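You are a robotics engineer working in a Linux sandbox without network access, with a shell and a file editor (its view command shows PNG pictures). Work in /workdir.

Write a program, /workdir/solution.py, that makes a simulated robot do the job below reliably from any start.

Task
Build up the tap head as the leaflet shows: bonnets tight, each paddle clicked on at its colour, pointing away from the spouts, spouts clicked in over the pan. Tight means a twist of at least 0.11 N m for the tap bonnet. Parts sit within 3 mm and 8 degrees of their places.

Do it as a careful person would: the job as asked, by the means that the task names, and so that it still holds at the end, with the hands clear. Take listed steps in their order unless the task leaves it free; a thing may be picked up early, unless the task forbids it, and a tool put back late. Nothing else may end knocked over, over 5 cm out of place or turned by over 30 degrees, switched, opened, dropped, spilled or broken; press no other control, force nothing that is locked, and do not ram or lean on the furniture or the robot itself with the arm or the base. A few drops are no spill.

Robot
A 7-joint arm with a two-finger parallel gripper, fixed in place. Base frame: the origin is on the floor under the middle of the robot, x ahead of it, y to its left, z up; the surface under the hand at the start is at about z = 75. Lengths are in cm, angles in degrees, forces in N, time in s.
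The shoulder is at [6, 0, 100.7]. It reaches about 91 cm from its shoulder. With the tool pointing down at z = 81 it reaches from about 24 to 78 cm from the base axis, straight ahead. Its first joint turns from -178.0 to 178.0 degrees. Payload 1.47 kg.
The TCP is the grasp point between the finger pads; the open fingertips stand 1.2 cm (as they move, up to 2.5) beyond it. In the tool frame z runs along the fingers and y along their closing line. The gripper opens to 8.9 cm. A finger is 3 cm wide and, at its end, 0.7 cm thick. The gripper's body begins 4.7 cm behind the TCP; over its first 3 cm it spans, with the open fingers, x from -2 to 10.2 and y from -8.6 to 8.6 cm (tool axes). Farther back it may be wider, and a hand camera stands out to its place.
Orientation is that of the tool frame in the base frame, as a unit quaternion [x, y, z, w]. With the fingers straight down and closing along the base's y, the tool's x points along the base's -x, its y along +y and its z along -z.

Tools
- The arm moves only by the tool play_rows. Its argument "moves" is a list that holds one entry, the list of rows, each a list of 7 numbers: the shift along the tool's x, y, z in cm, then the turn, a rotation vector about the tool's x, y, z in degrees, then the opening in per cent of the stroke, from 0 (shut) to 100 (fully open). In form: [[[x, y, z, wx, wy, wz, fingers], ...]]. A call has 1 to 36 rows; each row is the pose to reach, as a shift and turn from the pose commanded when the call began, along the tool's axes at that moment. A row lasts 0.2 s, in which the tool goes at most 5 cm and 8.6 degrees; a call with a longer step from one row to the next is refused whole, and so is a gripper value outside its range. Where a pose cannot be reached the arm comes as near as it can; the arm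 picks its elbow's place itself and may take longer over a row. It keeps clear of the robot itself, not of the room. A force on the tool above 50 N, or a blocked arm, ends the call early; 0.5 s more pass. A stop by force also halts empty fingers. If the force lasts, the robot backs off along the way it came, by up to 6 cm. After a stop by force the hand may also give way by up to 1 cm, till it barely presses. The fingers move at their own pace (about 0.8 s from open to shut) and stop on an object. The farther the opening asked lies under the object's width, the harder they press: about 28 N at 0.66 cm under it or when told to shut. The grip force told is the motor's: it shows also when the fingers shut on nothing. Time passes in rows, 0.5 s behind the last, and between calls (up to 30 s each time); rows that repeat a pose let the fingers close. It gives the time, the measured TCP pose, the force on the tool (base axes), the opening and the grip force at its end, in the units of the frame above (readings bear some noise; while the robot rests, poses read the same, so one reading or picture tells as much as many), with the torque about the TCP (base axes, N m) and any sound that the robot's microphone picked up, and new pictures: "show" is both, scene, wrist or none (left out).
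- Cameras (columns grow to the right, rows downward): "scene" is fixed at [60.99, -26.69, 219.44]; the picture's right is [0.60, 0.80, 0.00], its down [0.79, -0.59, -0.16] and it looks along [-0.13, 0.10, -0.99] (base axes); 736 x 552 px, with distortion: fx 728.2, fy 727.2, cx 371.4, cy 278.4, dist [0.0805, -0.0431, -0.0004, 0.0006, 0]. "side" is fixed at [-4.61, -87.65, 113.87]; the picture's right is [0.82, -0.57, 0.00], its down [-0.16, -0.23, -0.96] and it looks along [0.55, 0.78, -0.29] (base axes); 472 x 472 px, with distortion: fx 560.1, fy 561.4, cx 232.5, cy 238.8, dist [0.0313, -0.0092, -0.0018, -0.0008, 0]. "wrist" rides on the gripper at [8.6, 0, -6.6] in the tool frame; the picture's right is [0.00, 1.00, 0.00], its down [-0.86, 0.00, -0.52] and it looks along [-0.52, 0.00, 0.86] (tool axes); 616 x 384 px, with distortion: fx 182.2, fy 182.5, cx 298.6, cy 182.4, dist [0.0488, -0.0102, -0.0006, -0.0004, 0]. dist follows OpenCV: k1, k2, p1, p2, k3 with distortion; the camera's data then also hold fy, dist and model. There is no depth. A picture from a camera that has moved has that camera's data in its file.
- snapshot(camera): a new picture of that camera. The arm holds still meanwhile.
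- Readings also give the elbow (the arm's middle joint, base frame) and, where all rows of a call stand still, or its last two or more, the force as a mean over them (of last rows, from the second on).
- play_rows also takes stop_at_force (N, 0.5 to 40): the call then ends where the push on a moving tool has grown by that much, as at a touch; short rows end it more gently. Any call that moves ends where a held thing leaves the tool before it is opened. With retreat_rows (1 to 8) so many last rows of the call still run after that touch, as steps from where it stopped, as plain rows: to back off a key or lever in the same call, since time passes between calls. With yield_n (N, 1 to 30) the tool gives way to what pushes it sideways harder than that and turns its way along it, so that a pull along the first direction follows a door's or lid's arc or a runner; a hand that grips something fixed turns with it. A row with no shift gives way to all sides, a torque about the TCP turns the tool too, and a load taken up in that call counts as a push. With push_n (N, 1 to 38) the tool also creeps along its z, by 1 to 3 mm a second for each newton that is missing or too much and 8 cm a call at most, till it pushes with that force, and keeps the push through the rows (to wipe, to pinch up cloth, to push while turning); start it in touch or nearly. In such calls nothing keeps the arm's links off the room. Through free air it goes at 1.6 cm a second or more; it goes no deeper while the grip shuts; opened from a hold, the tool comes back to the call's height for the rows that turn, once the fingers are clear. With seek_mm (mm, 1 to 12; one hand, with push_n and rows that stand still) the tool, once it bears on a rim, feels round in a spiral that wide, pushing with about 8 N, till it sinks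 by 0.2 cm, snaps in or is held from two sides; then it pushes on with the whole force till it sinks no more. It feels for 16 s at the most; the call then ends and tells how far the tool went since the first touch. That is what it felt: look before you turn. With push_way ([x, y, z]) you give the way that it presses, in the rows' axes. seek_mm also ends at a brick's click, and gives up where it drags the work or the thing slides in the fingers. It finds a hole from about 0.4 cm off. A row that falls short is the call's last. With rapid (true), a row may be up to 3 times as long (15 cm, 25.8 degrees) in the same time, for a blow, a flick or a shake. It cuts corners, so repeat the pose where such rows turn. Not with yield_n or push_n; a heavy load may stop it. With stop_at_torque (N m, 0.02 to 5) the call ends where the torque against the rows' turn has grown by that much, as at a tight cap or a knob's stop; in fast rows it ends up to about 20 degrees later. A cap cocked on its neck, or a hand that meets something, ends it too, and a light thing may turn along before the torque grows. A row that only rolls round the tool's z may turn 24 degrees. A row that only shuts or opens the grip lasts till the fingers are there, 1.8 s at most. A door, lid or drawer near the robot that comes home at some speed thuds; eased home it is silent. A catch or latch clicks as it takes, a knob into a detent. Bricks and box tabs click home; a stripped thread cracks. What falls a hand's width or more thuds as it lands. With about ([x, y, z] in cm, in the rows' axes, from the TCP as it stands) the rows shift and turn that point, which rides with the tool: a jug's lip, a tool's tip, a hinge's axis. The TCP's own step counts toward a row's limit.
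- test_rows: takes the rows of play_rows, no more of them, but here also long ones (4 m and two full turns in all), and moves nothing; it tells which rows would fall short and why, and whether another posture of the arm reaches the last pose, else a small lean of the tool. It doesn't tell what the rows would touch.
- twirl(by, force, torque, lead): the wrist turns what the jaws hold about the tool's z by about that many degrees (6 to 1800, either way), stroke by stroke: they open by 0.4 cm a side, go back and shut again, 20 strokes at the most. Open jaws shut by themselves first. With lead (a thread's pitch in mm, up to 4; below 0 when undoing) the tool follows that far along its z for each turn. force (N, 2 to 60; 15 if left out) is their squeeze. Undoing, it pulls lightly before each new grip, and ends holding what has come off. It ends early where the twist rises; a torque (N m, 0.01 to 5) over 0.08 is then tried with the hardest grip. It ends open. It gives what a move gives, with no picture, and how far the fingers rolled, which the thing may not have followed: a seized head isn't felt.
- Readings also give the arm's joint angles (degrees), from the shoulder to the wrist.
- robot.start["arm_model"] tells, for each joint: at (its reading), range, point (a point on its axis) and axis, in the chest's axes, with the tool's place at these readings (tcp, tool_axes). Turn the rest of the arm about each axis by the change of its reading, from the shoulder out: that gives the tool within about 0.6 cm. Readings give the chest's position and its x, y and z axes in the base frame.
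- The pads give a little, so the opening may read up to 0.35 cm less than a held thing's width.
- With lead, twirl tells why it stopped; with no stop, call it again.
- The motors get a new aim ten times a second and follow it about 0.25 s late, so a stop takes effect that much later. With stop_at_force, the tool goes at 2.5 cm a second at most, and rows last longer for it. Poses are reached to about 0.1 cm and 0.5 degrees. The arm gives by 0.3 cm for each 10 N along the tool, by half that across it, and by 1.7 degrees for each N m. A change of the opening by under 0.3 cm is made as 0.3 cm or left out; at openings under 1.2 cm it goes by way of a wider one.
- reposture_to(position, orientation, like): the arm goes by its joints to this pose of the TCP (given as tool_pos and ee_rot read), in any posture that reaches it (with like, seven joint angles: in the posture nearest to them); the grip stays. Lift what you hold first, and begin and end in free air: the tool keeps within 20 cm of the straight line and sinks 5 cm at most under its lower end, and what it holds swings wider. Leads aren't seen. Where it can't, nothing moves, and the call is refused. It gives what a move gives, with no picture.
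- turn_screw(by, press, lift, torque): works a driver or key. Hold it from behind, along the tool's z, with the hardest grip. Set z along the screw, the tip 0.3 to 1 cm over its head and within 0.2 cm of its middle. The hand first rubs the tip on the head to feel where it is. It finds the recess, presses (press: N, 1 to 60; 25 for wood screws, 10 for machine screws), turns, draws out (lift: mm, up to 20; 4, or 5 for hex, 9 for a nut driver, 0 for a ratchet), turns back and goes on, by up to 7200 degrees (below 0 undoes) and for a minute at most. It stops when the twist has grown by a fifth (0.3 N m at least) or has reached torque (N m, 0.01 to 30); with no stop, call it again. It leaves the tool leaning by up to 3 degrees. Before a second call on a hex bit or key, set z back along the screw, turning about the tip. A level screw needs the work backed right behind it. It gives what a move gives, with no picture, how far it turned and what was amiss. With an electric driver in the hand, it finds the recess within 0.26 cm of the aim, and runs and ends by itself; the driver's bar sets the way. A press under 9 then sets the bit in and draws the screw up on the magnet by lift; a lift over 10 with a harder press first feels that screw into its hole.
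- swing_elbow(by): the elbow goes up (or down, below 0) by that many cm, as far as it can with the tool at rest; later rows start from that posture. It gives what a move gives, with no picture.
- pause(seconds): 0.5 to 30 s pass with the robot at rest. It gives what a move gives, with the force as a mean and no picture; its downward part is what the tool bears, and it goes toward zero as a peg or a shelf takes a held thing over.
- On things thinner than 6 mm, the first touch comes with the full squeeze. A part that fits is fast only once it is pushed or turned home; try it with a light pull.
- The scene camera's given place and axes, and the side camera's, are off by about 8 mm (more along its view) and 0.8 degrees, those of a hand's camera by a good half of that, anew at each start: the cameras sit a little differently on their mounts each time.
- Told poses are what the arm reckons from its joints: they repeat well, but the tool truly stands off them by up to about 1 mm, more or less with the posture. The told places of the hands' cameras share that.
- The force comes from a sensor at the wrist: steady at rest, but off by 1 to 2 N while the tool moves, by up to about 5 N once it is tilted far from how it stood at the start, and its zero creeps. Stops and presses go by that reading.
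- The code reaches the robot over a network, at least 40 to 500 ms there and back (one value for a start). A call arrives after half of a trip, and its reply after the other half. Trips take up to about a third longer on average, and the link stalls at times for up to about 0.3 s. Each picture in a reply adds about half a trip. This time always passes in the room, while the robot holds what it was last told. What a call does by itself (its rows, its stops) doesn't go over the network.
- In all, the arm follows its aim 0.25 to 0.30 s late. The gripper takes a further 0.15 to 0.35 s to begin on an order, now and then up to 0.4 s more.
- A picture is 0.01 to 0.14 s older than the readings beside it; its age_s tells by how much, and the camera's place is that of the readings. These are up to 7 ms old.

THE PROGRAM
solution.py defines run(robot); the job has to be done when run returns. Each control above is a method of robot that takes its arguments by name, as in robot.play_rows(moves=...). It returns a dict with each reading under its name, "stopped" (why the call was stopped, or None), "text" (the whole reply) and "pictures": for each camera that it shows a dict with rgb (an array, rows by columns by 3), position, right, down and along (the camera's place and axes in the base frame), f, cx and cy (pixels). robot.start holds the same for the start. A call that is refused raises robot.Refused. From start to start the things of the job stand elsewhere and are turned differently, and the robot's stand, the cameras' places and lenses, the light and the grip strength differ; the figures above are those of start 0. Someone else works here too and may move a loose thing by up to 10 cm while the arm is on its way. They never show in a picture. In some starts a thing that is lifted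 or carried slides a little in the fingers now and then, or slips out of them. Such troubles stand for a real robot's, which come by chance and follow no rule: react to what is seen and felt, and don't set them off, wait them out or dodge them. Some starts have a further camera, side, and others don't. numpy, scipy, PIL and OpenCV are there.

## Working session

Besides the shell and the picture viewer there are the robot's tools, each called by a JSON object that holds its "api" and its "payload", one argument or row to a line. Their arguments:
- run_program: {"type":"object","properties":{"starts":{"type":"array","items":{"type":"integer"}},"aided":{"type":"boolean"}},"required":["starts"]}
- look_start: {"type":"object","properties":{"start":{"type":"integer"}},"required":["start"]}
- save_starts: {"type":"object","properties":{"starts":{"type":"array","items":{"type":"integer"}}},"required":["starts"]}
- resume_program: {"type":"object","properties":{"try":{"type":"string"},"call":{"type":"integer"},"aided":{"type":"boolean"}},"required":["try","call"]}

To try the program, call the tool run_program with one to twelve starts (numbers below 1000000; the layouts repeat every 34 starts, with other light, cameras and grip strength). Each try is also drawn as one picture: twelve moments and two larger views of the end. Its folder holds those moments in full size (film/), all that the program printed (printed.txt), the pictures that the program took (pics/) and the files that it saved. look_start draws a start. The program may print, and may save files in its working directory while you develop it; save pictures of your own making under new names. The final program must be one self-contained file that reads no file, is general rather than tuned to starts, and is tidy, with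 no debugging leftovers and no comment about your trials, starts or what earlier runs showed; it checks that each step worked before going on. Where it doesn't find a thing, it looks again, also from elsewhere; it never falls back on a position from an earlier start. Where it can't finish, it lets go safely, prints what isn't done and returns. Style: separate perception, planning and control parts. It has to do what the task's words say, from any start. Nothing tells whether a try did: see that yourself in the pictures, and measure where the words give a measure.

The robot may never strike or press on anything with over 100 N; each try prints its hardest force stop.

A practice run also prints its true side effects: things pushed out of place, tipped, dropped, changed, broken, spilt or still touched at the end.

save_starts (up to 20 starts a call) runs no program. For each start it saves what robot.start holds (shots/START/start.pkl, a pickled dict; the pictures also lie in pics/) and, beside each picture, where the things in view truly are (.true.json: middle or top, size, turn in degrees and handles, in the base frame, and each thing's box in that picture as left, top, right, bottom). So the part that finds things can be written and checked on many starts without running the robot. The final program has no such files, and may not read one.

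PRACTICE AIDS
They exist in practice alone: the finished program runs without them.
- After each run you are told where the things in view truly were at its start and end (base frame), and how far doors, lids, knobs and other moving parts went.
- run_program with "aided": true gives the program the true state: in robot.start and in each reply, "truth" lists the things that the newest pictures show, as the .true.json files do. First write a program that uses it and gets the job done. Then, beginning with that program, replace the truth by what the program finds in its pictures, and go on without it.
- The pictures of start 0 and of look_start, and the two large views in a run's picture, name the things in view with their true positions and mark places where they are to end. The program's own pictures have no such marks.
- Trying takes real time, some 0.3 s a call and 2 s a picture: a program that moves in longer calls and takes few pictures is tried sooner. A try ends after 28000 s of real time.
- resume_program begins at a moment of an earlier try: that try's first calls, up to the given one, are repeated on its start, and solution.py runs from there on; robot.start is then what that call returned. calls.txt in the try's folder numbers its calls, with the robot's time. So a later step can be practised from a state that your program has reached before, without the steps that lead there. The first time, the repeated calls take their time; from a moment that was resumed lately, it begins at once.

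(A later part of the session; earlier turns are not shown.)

```bash
cd /workdir; ls; ls src dev; wc -l src/*
```

```text
dev
pics
runs
shots
solution.py
src
start0
v
dev:
ba0.py
base.py
build.py
cam.py
meas.py
py
rl.py
sheet.py
shim.py
sol.py
x0.npy

src:
00_head.py
05_kinds.py
10_view.py
20_taphead.py
25_fit.py
30_bench.py
50_kin.py
70_arm.py
80_job.py
  131 src/00_head.py
   68 src/05_kinds.py
  152 src/10_view.py
  134 src/20_taphead.py
  102 src/25_fit.py
  242 src/30_bench.py
   81 src/50_kin.py
   89 src/70_arm.py
   64 src/80_job.py
 1063 total
```

```bash
cd /workdir; cat src/00_head.py src/05_kinds.py src/10_view.py
```

```text
"""Builds up the dispenser tap head: pan, grille, plungers, springs, bonnets, paddles, spouts.

Lengths are in cm, angles in degrees, forces in N. The file has four parts: geometry,
perception (hand camera), planning (grasps, free places, paths) and control (arm and job).
"""
from dataclasses import dataclass, field, replace

import cv2
import numpy as np
from scipy.optimize import least_squares, minimize
from scipy.spatial.transform import Rotation

# =============================================================================
# Geometry
# =============================================================================

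UP = np.array([0.0, 0.0, 1.0])
TOOL_DOWN = np.diag([-1.0, 1.0, -1.0])
BENCH_Z = 75.0
FULL_OPENING = 8.87

# The tap head, in its own frame: origin on the bench under the middle valve,
# x away from the pan, y along the row of valves.
VALVE_YS = (8.5, 0.0, -8.5)
DECK_Z = 4.0
NECK_Z = 6.9
MARK_X, MARK_DY, MARK_SIDE = -2.4, -2.8, 1.4
SOCKET_X, SOCKET_RADIUS = -4.0, 0.55
POCKET_X, POCKET_Z = -10.15, 0.6
STATION_HALF_WIDTH = 44.0                        # tape lines part it from the next stations
COLOURS = ("red", "yellow", "blue")


class Trouble(Exception):
    """A step did not work out."""


def unit(v):
    return np.asarray(v, float) / np.linalg.norm(v)


def wrap(angle):
    return (angle + 180.0) % 360.0 - 180.0


def heading(v):
    return float(np.degrees(np.arctan2(v[1], v[0])))


def turn(vector):
    """Rotation matrix of a rotation vector in degrees."""
    return cv2.Rodrigues(np.radians(np.asarray(vector, float)))[0]


def turn_vector(matrix):
    return Rotation.from_matrix(matrix).as_rotvec(degrees=True)


def about_z(angle):
    return turn([0.0, 0.0, angle])


def tool_axes(yaw, pitch=0.0):
    """Fingers down; the hand camera trails the heading `yaw` and rises with `pitch`."""
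    return about_z(yaw) @ TOOL_DOWN @ turn([0.0, pitch, 0.0])


def fingertip_reach(opening):
    """How far the fingertips stand beyond the TCP: they swing on 5.5 cm links."""
    return float(np.sqrt(5.5 ** 2 - (opening / 2 - 0.89) ** 2)) - 3.0


@dataclass(frozen=True)
class Pose:
    p: np.ndarray
    R: np.ndarray

    @staticmethod
    def flat(x, y, z, yaw=0.0):
        return Pose(np.array([x, y, z], float), about_z(yaw))

    @property
    def yaw(self):
        return heading(self.R[:, 0])

    def at(self, points):
        return np.asarray(points, float) @ self.R.T + self.p

    def local(self, points):
        return (np.asarray(points, float) - self.p) @ self.R

    def inverse(self):
        return Pose(-self.R.T @ self.p, self.R.T)

    def __matmul__(self, other):
        return Pose(self.at(other.p), self.R @ other.R)

    def shifted(self, offset):
        return Pose(self.p + np.asarray(offset, float), self.R)

    def raised(self, height):
        return self.shifted(height * UP)

    def at_height(self, z):
        return self.raised(z - self.p[2])


def box(x, y, z):
    return np.array([[a, b, c] for a in x for b in y for c in z], float)


def ring(radius, z, count=24):
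    a = np.arange(count) * 2 * np.pi / count
    return np.stack([radius * np.cos(a), radius * np.sin(a), np.full(count, float(z))], 1)


def cylinder(radius, low, high):
    return np.vstack([ring(radius, low), ring(radius, high)])


def finger_solids(opening):
    """Convex pieces of the two fingers and their links, in the tool frame."""
    pad, tip = opening / 2, fingertip_reach(opening)
    one = [box((-1.5, 1.5), (pad, pad + 0.7), (tip - 1.8, tip)),
           box((-1.5, 1.5), (pad, pad + 1.15), (tip - 5.4, tip - 1.8)),
           np.vstack([box((-1.8, 1.8), (pad + 0.3, pad + 1.6), (tip - 4.1,)),
                      box((-1.8, 1.8), (pad + 0.3, pad + 4.3), (tip - 6.4,)),
                      box((-1.8, 1.8), (1.0, max(6.5, pad + 4.3)), (-6.0,))])]
    return one + [solid * [1, -1, 1] for solid in one]




def tube(path, radius):
    """Convex pieces of a round tube along a path of (x, z) points."""
    path = np.asarray(path, float)
    along = np.gradient(path, axis=0)
    hoops = [ring(radius, 0, 12) @ turn([0, np.degrees(np.arctan2(dx, dz)), 0]).T + [x, 0, z]
             for (x, z), (dx, dz) in zip(path, along)]
    return [np.vstack(pair) for pair in zip(hoops, hoops[1:])]


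@dataclass(frozen=True, eq=False)
class Kind:
    """A sort of thing. Its frame stands under its axis and lies as the head's does once it is fitted."""
    name: str
    solids: list                                 # its bulk, in convex pieces
    looks: list                                  # groups of convex pieces whose outlines show as edges
    round: bool = False                          # the same from all sides

    @property
    def height(self):
        return max(solid[:, 2].max() for solid in self.solids)


@dataclass(eq=False)
class Thing:
    kind: Kind
    pose: Pose
    colour: str = ""
    support: float = 0.0                         # how well pictures bear its pose out, 0 to 1

    @property
    def solids(self):
        return [self.pose.at(solid) for solid in self.kind.solids]

    @property
    def upright(self):
        return self.pose.R[2, 2] > 0.9


def face(half_x, half_y, z):
    return box((-half_x, half_x), (-half_y, half_y), (z,))


def slab(half_x, half_y, low, high):
    return box((-half_x, half_x), (-half_y, half_y), (low, high))


SPOUT_PATH = [(0, 2.3), (0, 4.6)] + [(3 * np.cos(a) - 3, 4.9 + 3 * np.sin(a)) for a in np.linspace(0, np.pi, 9)]
SPOUT_SOLIDS = [cylinder(0.5, 0, 1.7), cylinder(0.8, 1.7, 2.3)] + tube(SPOUT_PATH + [(-6, 4.4)], 0.5)
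PLUNGER_SOLIDS = [cylinder(0.8, 0, 1.0), cylinder(0.3, 1.0, 4.6)]
PADDLE_SOLIDS = [cylinder(1.08, 0, 1.9),
                 np.vstack([box((0.5,), (-0.8, 0.8), (1.1, 1.8)), box((4.75,), (-0.8, 0.8), (0.3, 0.85))])]

PAN = Kind("pan", [slab(2.8, 12.0, 0, 2.0)], [[face(2.77, 11.97, 2.0)]])
GRILLE = Kind("grille", [slab(2.35, 11.55, 0, 1.7), slab(1.6, 0.3, 1.7, 3.2)], [[face(2.35, 11.52, 1.65)]])
PLUNGER = Kind("plunger", PLUNGER_SOLIDS, [PLUNGER_SOLIDS], round=True)
SPRING = Kind("spring", [cylinder(0.7, 0, 1.5)], [[cylinder(0.7, 0, 1.5)], [ring(0.52, 1.5)]], round=True)
BONNET = Kind("bonnet", [cylinder(1.57, 0, 1.8)],
              [[cylinder(1.57, 0, 1.8)], [ring(1.57, 1.8)], [ring(0.38, 1.8)]], round=True)
PADDLE = Kind("paddle", PADDLE_SOLIDS, [PADDLE_SOLIDS])
SPOUT = Kind("spout", SPOUT_SOLIDS, [SPOUT_SOLIDS[1:]])
RACK = Kind("spout rack", [slab(2.0, 9.0, 0, 1.8)], [[face(2.0, 9.0, 1.8)]])
PEG_PLATE = Kind("peg plate", [slab(2.0, 8.0, 0, 1.0)], [[face(2.0, 8.0, 1.0)]])
RACK_HOLES = (-6.0, 0.0, 6.0)
SPOUT_LEAN = 3.0                                 # a spout leans toward its outlet in the rack's loose hole
HEAD_SOLIDS = [box((-5.95, 2.7), (-13.4, 13.4), (0, DECK_Z)), box((-13.6, -5.95), (-13.4, 13.4), (0, 1.3)),
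               box((-6.0, -3.4), (-15.5, 15.5), (0, 0.7))]
# =============================================================================
# Perception: pictures
# =============================================================================

@dataclass
class Rig:
    """What is known of the hand camera; refined once the tap head has been seen."""
    mount: Pose                                  # the told camera frame in the tool frame
    error: Pose = field(default_factory=lambda: Pose(np.zeros(3), np.eye(3)))
    wood: np.ndarray = None                      # chroma of the bench top
    white: np.ndarray = None                     # chroma of the tap head's deck


def told_camera(picture):
    u, _, vt = np.linalg.svd(np.array([picture["right"], picture["down"], picture["along"]]).T)
    return Pose(np.array(picture["position"], float), u @ vt)


def told_tool(reading):
    return Pose(np.array(reading["tool_pos"], float), Rotation.from_quat(reading["ee_rot"]).as_matrix())


def chroma(rgb):
    """Log ratios red/green and blue/green, which shade and exposure leave alone."""
    log = np.log(np.asarray(rgb, np.float32) + 6.0)
    return np.stack([log[..., 0] - log[..., 1], log[..., 2] - log[..., 1]], -1)


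def ramp(value, zero, one):
    return np.clip((value - zero) / (one - zero), 0.0, 1.0).astype(np.float32)


def lookup(image, pixels, outside=0.0):
    """Bilinear samples of an image at an array of (column, row) positions."""
    flat = np.asarray(pixels, np.float32).reshape(-1, 2)
    count = len(flat)
    grid = np.resize(flat, (count // 1024 + 1, min(count, 1024), 2))
    values = cv2.remap(image, grid, None, cv2.INTER_LINEAR,
                       borderMode=cv2.BORDER_CONSTANT, borderValue=(outside,) * 4)
    values = values.reshape((-1,) + image.shape[2:])[:count]
    return values.reshape(pixels.shape[:-1] + image.shape[2:])


def plane_grid(pose, half_x, half_y, step):
    """Points on the x-y plane of a pose; the first index runs along its x."""
    xs, ys = (np.arange(-round(h / step), round(h / step) + 1) * step for h in (half_x, half_y))
    x, y = np.meshgrid(xs, ys, indexing="ij")
    return pose.at(np.stack([x, y, np.zeros_like(x)], -1))


class View:
    """One picture of the hand camera with its geometry."""

    def __init__(self, picture, opening, rig):
        self.rgb = np.asarray(picture["rgb"], np.float32)[..., :3]
        self.told = told_camera(picture)
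        self.opening, self.rig = opening, rig
        self.focal = np.array([picture["f"], picture.get("fy", picture["f"])], float)
        self.centre = np.array([picture["cx"], picture["cy"]], float)
        self.dist = np.array(picture.get("dist", np.zeros(5)), float)
        self._maps = {}

    @property
    def camera(self):
        return self.told @ self.rig.error

    @property
    def tool(self):
        return self.told @ self.rig.mount.inverse()

    def project(self, points, camera=None):
        q = (camera or self.camera).local(points)
        depth = np.maximum(q[..., 2], 0.1)
        x, y = q[..., 0] / depth, q[..., 1] / depth
        r2 = np.minimum(x * x + y * y, 4.0)
        k1, k2, p1, p2, k3 = self.dist
        gain = 1 + r2 * (k1 + r2 * (k2 + r2 * k3))
        bent = np.stack([x * gain + 2 * p1 * x * y + p2 * (r2 + 2 * x * x),
                         y * gain + p1 * (r2 + 2 * y * y) + 2 * p2 * x * y], -1)
        return np.where(q[..., 2:] > 0.1, np.clip(bent, -20, 20) * self.focal + self.centre, -4000.0)

    def on_level(self, pixels, z):
        """Where the rays through some pixels meet the level z."""
        bent = (np.asarray(pixels, float).reshape(-1, 1, 2) - self.centre) / self.focal
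        straight = cv2.undistortPointsIter(bent, np.eye(3), self.dist, None, None, (3, 30, 1e-6))
        rays = np.c_[straight.reshape(-1, 2), np.ones(len(bent))] @ self.camera.R.T
        return self.camera.p + rays * ((z - self.camera.p[2]) / np.minimum(rays[:, 2:], -1e-3))

    def sample(self, image, points, outside=0.0):
        return lookup(image, self.project(points), outside)

    def paint(self, solids, grow=0):
        """Mask of the pixels that some convex solids cover."""
        mask = np.zeros(self.rgb.shape[:2], np.uint8)
        for solid in solids:
            pixels = self.project(solid)
            pixels = pixels[pixels[:, 0] > -3999]
            if len(pixels) > 2:
                hull = cv2.convexHull(np.round(pixels * 16).astype(np.int32))
                cv2.fillConvexPoly(mask, hull, 1, shift=4)
        return cv2.dilate(mask, np.ones((2 * grow + 1,) * 2, np.uint8))

    def map(self, name):
        """A per-pixel map by its name in PIXEL_MAPS, worked out once."""
        if name not in self._maps:
            self._maps[name] = PIXEL_MAPS[name](self)
        return self._maps[name]

    def forget(self):
        self._maps.clear()


def open_map(view):
    """1 where the hand itself does not block the picture."""
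    body = box((-2.0, 3.9), (-5.5, 5.5), (-4.7, -7.0))
    solids = [view.tool.at(s) for s in finger_solids(view.opening) + [body]]
    return 1.0 - view.paint(solids, 1 if view.rig.wood is not None else 10).astype(np.float32)


def tint_map(view):
    """Chroma as (u, v): anything grey is near (0, 0), the bench's wood near (1, 0)."""
    dx, dy = view.rig.wood - view.rig.white
    return ((view.map("chroma") - view.rig.white) @ np.array([[dx, -dy], [dy, dx]]) / (dx * dx + dy * dy)).astype(np.float32)


def solid_map(view):
    """1 where something other than the bench's wood shows."""
    u, v = np.moveaxis(view.map("tint"), -1, 0)
    other = np.maximum.reduce([ramp(u, 0.7, 0.35), ramp(np.abs(v), 0.18, 0.45), ramp(u, 1.45, 1.9)])
    light = view.map("light")
    around = cv2.medianBlur(light.astype(np.uint8), 31).astype(np.float32) + 5
    other = np.maximum(other, ramp(light / around, 0.55, 0.35))
    return cv2.morphologyEx(other, cv2.MORPH_CLOSE, np.ones((3, 3), np.uint8))


def shine_map(view):
    """High on thin streaks, light or dark, such as chrome shows."""
    light = view.map("light")
    streaks = np.abs(light - cv2.medianBlur(light.astype(np.uint8), 15)) / view.map("level")
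    return cv2.GaussianBlur(np.minimum(streaks, 0.5), (0, 0), 1.5)


PIXEL_MAPS = {
    "open": open_map,
    "chroma": lambda view: chroma(cv2.GaussianBlur(view.rgb, (0, 0), 0.6)),
    "light": lambda view: view.rgb.mean(-1),
    "level": lambda view: float(np.percentile(view.map("light"), 70)),
    "tint": tint_map,
    "solid": solid_map,
    "shine": shine_map,
    "dark": lambda view: ramp(cv2.GaussianBlur(view.map("light"), (0, 0), 2.0) / view.map("level"), 0.7, 0.55),
}
```

```bash
cd /workdir; cat src/20_taphead.py src/25_fit.py
```

```text
# =============================================================================
# Perception: the tap head, which also serves to calibrate the hand camera
# =============================================================================

@dataclass
class Head:
    pose: Pose
    colours: tuple                               # colour of each valve, in the order of VALVE_YS

    def spot(self, x, y, z):
        return self.pose @ Pose.flat(x, y, z)


def mark_strength(rgb, colour):
    """How strongly pixels show a mark's colour; linear, so that edges stay in place."""
    red, green, blue = np.moveaxis(rgb, -1, 0)
    return {"red": red - green, "yellow": (red + green) / 2 - blue, "blue": blue - red}[colour]


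def mark_candidates(view):
    """For each colour, the places on the deck's level of small blobs amid something pale."""
    points = plane_grid(Pose.flat(*view.camera.p[:2], BENCH_Z + DECK_Z), 48, 48, 0.25)
    rgb = view.sample(view.rgb, points)
    around = chroma(cv2.medianBlur(rgb.astype(np.uint8), 15))
    red, blue = np.moveaxis(chroma(cv2.blur(rgb, (3, 3))) - around, -1, 0)
    pale = (np.abs(around[..., 0] - around[..., 1]) < 0.45) & (view.sample(view.map("open"), points) > 0.99)
    found = []
    for mask in ((red > 0.3) & (blue > -0.3), (blue < -0.35) & (red < 0.35), blue - red > 0.3):
        count, labels, stats, _ = cv2.connectedComponentsWithStats((mask & pale).astype(np.uint8))
        found.append([points[labels == k].mean(0) for k in range(1, count) if 9 < stats[k, cv2.CC_STAT_AREA] < 80])
    return found


def shows_sockets(view, pose):
    """Whether a plain deck with three dark spout sockets lies at a pose."""
    deck = view.sample(view.map("light"), pose.at([[x, y, DECK_Z] for x in (-0.5, 1) for y in (-4.25, 4.25)]))
    holes = [view.sample(view.map("light"), plane_grid(pose @ Pose.flat(SOCKET_X, y, DECK_Z), 0.6, 0.6, 0.2)).min()
             for y in VALVE_YS]
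    return deck.min() > 0.6 * deck.max() and max(holes) < 0.7 * np.median(deck)


def find_head(view, shoulder):
    """The tap head from its three colour marks in a row, or None."""
    found = mark_candidates(view)
    best, best_misfit = None, 0.9
    for index in np.ndindex(*(len(places) for places in found)):
        marks = np.array([places[i] for places, i in zip(found, index)])
        middle = marks.mean(0)
        along = np.linalg.svd(marks - middle)[2][0]
        if np.cross(middle - shoulder, along)[2] < 0:
            along = -along
        order = np.argsort(-(marks @ along))
        misfit = np.linalg.norm(marks[order] - middle - np.outer(VALVE_YS, along), axis=1).max()
        if misfit < best_misfit:
            pose = Pose.flat(*middle, heading(along) - 90) @ Pose.flat(-MARK_X, -MARK_DY, -DECK_Z)
            if shows_sockets(view, pose):
                best, best_misfit = Head(pose, tuple(COLOURS[i] for i in order)), misfit
    return best


def blob_centre(view, spot, strength, area, search):
    """Pixel of the middle of a flat patch of known area near a spot, or None if it isn't whole."""
    step = 0.06
    points = plane_grid(spot, search, search, step)
    pixels = view.project(points)
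    value = strength(lookup(view.rgb, pixels))
    value = value - np.median(value)
    peak = np.percentile(value, 100 * (1 - 0.4 * area / (2 * search) ** 2))
    if peak < 12:
        return None
    count, labels, stats, _ = cv2.connectedComponentsWithStats((value > peak / 2).astype(np.uint8))
    label = 1 + np.argmin(np.abs(stats[1:count, cv2.CC_STAT_AREA] * step ** 2 - area))
    sides = stats[label, 2:4] * step
    if abs(stats[label, cv2.CC_STAT_AREA] * step ** 2 / area - 1) > 0.3 or sides.max() > 1.3 * sides.min():
        return None
    near = cv2.dilate((labels == label).astype(np.uint8), np.ones((7, 7), np.uint8))
    if (lookup(view.map("open"), pixels)[near > 0] < 0.99).any():
        return None
    weight = ramp(value / peak, 0.25, 0.75) * near
    return view.project((points * weight[..., None]).sum((0, 1)) / weight.sum())


def head_features(view, head, search=1.4):
    """(point in the head's frame, pixel) of each colour mark and spout socket that shows whole."""
    wanted = []
    for y, colour in zip(VALVE_YS, head.colours):
        wanted.append(((MARK_X, y + MARK_DY, DECK_Z), lambda rgb, c=colour: mark_strength(rgb, c),
                       MARK_SIDE ** 2, search))
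        wanted.append(((SOCKET_X, y, DECK_Z), lambda rgb: -rgb.mean(-1),
                       np.pi * SOCKET_RADIUS ** 2, search - 0.3))
    seen = [(np.array(point), blob_centre(view, head.spot(*point), *how)) for point, *how in wanted]
    return [(point, pixel) for point, pixel in seen if pixel is not None]


def calibrate(views, head, rig):
    """Fits the camera's mounting error and the head's pose together. Gives the misfit in pixels."""
    def unpack(v):
        return Pose(v[:3], turn(v[3:6])), Pose.flat(*v[6:])

    prior = np.array([0.6, 0.6, 0.8, 0.8, 0.8, 0.8])
    values = np.r_[rig.error.p, turn_vector(rig.error.R), head.pose.p, head.pose.yaw]
    misfit = np.inf
    for search in (2.4, 1.4, 1.4):
        seen = [(view, *map(np.array, zip(*found))) for view in views
                if (found := head_features(view, head, search))]
        if sum(len(points) for _, points, _ in seen) < 2 * len(views):
            return np.inf

        def residuals(v):
            error, pose = unpack(v)
            off = [(view.project(pose.at(points), view.told @ error) - pixels).ravel()
                   for view, points, pixels in seen]
            return np.concatenate(off + [0.3 * v[:6] / prior, [0.3 * (v[8] - BENCH_Z) / 0.15]])

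        result = least_squares(residuals, values, loss="soft_l1", f_scale=0.4)
        values, misfit = result.x, float(np.median(np.abs(result.fun)))
        rig.error, head.pose = unpack(values)
    return misfit


def learn_colours(views, head, rig):
    """Takes the chroma of the deck and of the bench from pictures of the head."""
    deck = head.pose.at([[x, y, DECK_Z] for x in (-1, 0, 1) for y in (-12, -4.25, 4.25, 12)])
    bench = plane_grid(head.spot(-8, 0, 0), 18, 35, 1.0).reshape(-1, 3)
    whites, others = [], []
    for view in views:
        for points, samples in ((deck, whites), (bench, others)):
            samples.append(view.sample(view.map("chroma"), points)[view.sample(view.map("open"), points) > 0.99])
        view.forget()
    rig.white = np.median(np.vstack(whites), 0)
    others = np.vstack(others)
    rig.wood = np.median(others[(others - rig.white) @ [1.0, -1.0] > 0.35], 0)




# =============================================================================
# Perception: fitting a thing's outline to pictures
# =============================================================================

def outline(view, solids):
    """Points on the outline of some convex solids that a view shows, and their outward pixel directions."""
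    eye = view.camera.p

    def flatten(points):
        return (points[:, :2] - eye[:2]) / np.maximum(eye[2] - points[:, 2:], 0.5) * view.focal[0]

    hulls = [solid[cv2.convexHull(flatten(solid).astype(np.float32), returnPoints=False)[:, 0]] for solid in solids]
    points, normals = [], []
    for hull in hulls:
        loop = np.vstack([hull, hull[:1]])
        lengths = np.r_[0, np.cumsum(np.linalg.norm(np.diff(flatten(loop), axis=0), axis=1))]
        marks = np.arange(0.7, lengths[-1] - 0.1, 1.5)
        here, ahead = (np.stack([np.interp(m, lengths, c) for c in loop.T], 1) for m in (marks, marks + 0.1))
        bare = np.ones(len(here), bool)
        for other in hulls:
            if other is not hull:
                corners = flatten(other)
                sides = np.roll(corners, -1, 0) - corners
                inward = sides[:, ::-1] * [-1, 1] / (np.linalg.norm(sides, axis=1, keepdims=True) + 1e-9)
                bare &= (flatten(here) @ inward.T - (corners * inward).sum(1)).min(1) < -0.3
        along = view.project(ahead) - view.project(here)
        points.append(here[bare])
        normals.append((along[:, ::-1] * [-1, 1] / (np.linalg.norm(along, axis=1, keepdims=True) + 1e-9))[bare])
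    points, normals = np.vstack(points), np.vstack(normals)
    pixels = view.project(points)
    shown = np.all([lookup(view.map("open"), pixels + t * normals) > 0.99 for t in (-2, 3)], 0)
    return points[shown], normals[shown]


MODE = ["grad", 0.3]
def edge_profiles(view, pixels, normals, offsets):
    """How much each offset along each normal looks like the edge between a thing and a calm background."""
    def colours(shift):
        return lookup(view.rgb, pixels[:, None] + normals[:, None] * (offsets + shift)[:, None])

    def contrast(a, b):
        step = a - b
        grey = step.mean(-1, keepdims=True)
        return np.linalg.norm(step - grey, axis=-1) + MODE[1] * np.abs(grey[..., 0])

    scale = 0.25 * view.map("level")
    inner, outer = colours(-0.9), colours(0.9)
    if MODE[0] == "grad":
        return np.tanh(contrast(inner, outer) / scale)
    if MODE[0] == "calm":
        return np.maximum(np.tanh(contrast(inner, outer) / scale) - np.tanh(contrast(colours(1.6), colours(3.4)) / scale), 0)
    if MODE[0] == "solid":
        f = lambda shift: lookup(view.map("solid"), pixels[:, None] + normals[:, None] * (offsets + shift)[:, None])
        return f(-0.7) + f(-2) - f(0.7) - f(2)


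def fit_outline(kind, pose, views, freedoms, rounds=2):
    """Moves a pose till the thing's outline lies on edges. Gives the pose and how well edges bear it out.

    Each freedom is (shift, turn) in the base frame: the farthest that the pose may be off in that way.
    """
    def moved(pose, amounts):
        shift, spin = np.tensordot(amounts, freedoms, 1)
        return Pose(pose.p + shift, turn(spin) @ pose.R)

    freedoms = np.array(freedoms, float)
    count, support = len(freedoms), 0.0
    lattice = np.array(list(np.ndindex(*[9 if count < 4 else 5] * count)), float)
    lattice = 2 * lattice / lattice.max() - 1
    for _ in range(rounds):
        seen = []
        for view in views:
            points, normals = map(np.vstack, zip(*(outline(view, [pose.at(s) for s in group]) for group in kind.looks)))
            pixels, own = view.project(points), pose.local(points)
            slopes = [((view.project(moved(pose, 0.1 * e).at(own)) - pixels) * normals).sum(1) * 10 for e in np.eye(count)]
            seen.append((view, pixels, normals, np.array(slopes).T))
        slopes = np.vstack([s[3] for s in seen])
        if len(slopes) < 10:
            return pose, 0.0
        reach = np.ceil(1.4 * np.abs(slopes).sum(1).max())
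        offsets = np.arange(-reach, reach + 0.1, 0.25)
        edges = np.vstack([edge_profiles(*s[:3], offsets) for s in seen if len(s[1])]).astype(np.float32)
        amounts = np.zeros(count)
        for size in (1.0, 0.3, 0.09):
            blur = max(2.4, size * np.percentile(np.abs(slopes), 90) * 0.7)
            smooth = cv2.GaussianBlur(edges, (0, 0), blur, sigmaY=1e-3)
            trials = amounts + size * lattice
            columns = np.clip(np.round((trials @ slopes.T + reach) * 4).astype(int), 0, len(offsets) - 1)
            scores = smooth[np.arange(len(slopes)), columns].mean(1)
            best = np.argmax(scores - 0.005 * (trials ** 2).sum(1))
            amounts, support = trials[best], float(scores[best])
        pose, freedoms = moved(pose, amounts), freedoms * 0.4
    return pose, support


def on_bench(kind, upright, shift, spin):
    """The freedoms of a thing that rests on something level."""
    still = np.zeros(3)
    ways = [([shift, 0, 0], still), ([0, shift, 0], still)]
    return ways if kind.round and upright else ways + [(still, spin * UP)]
```

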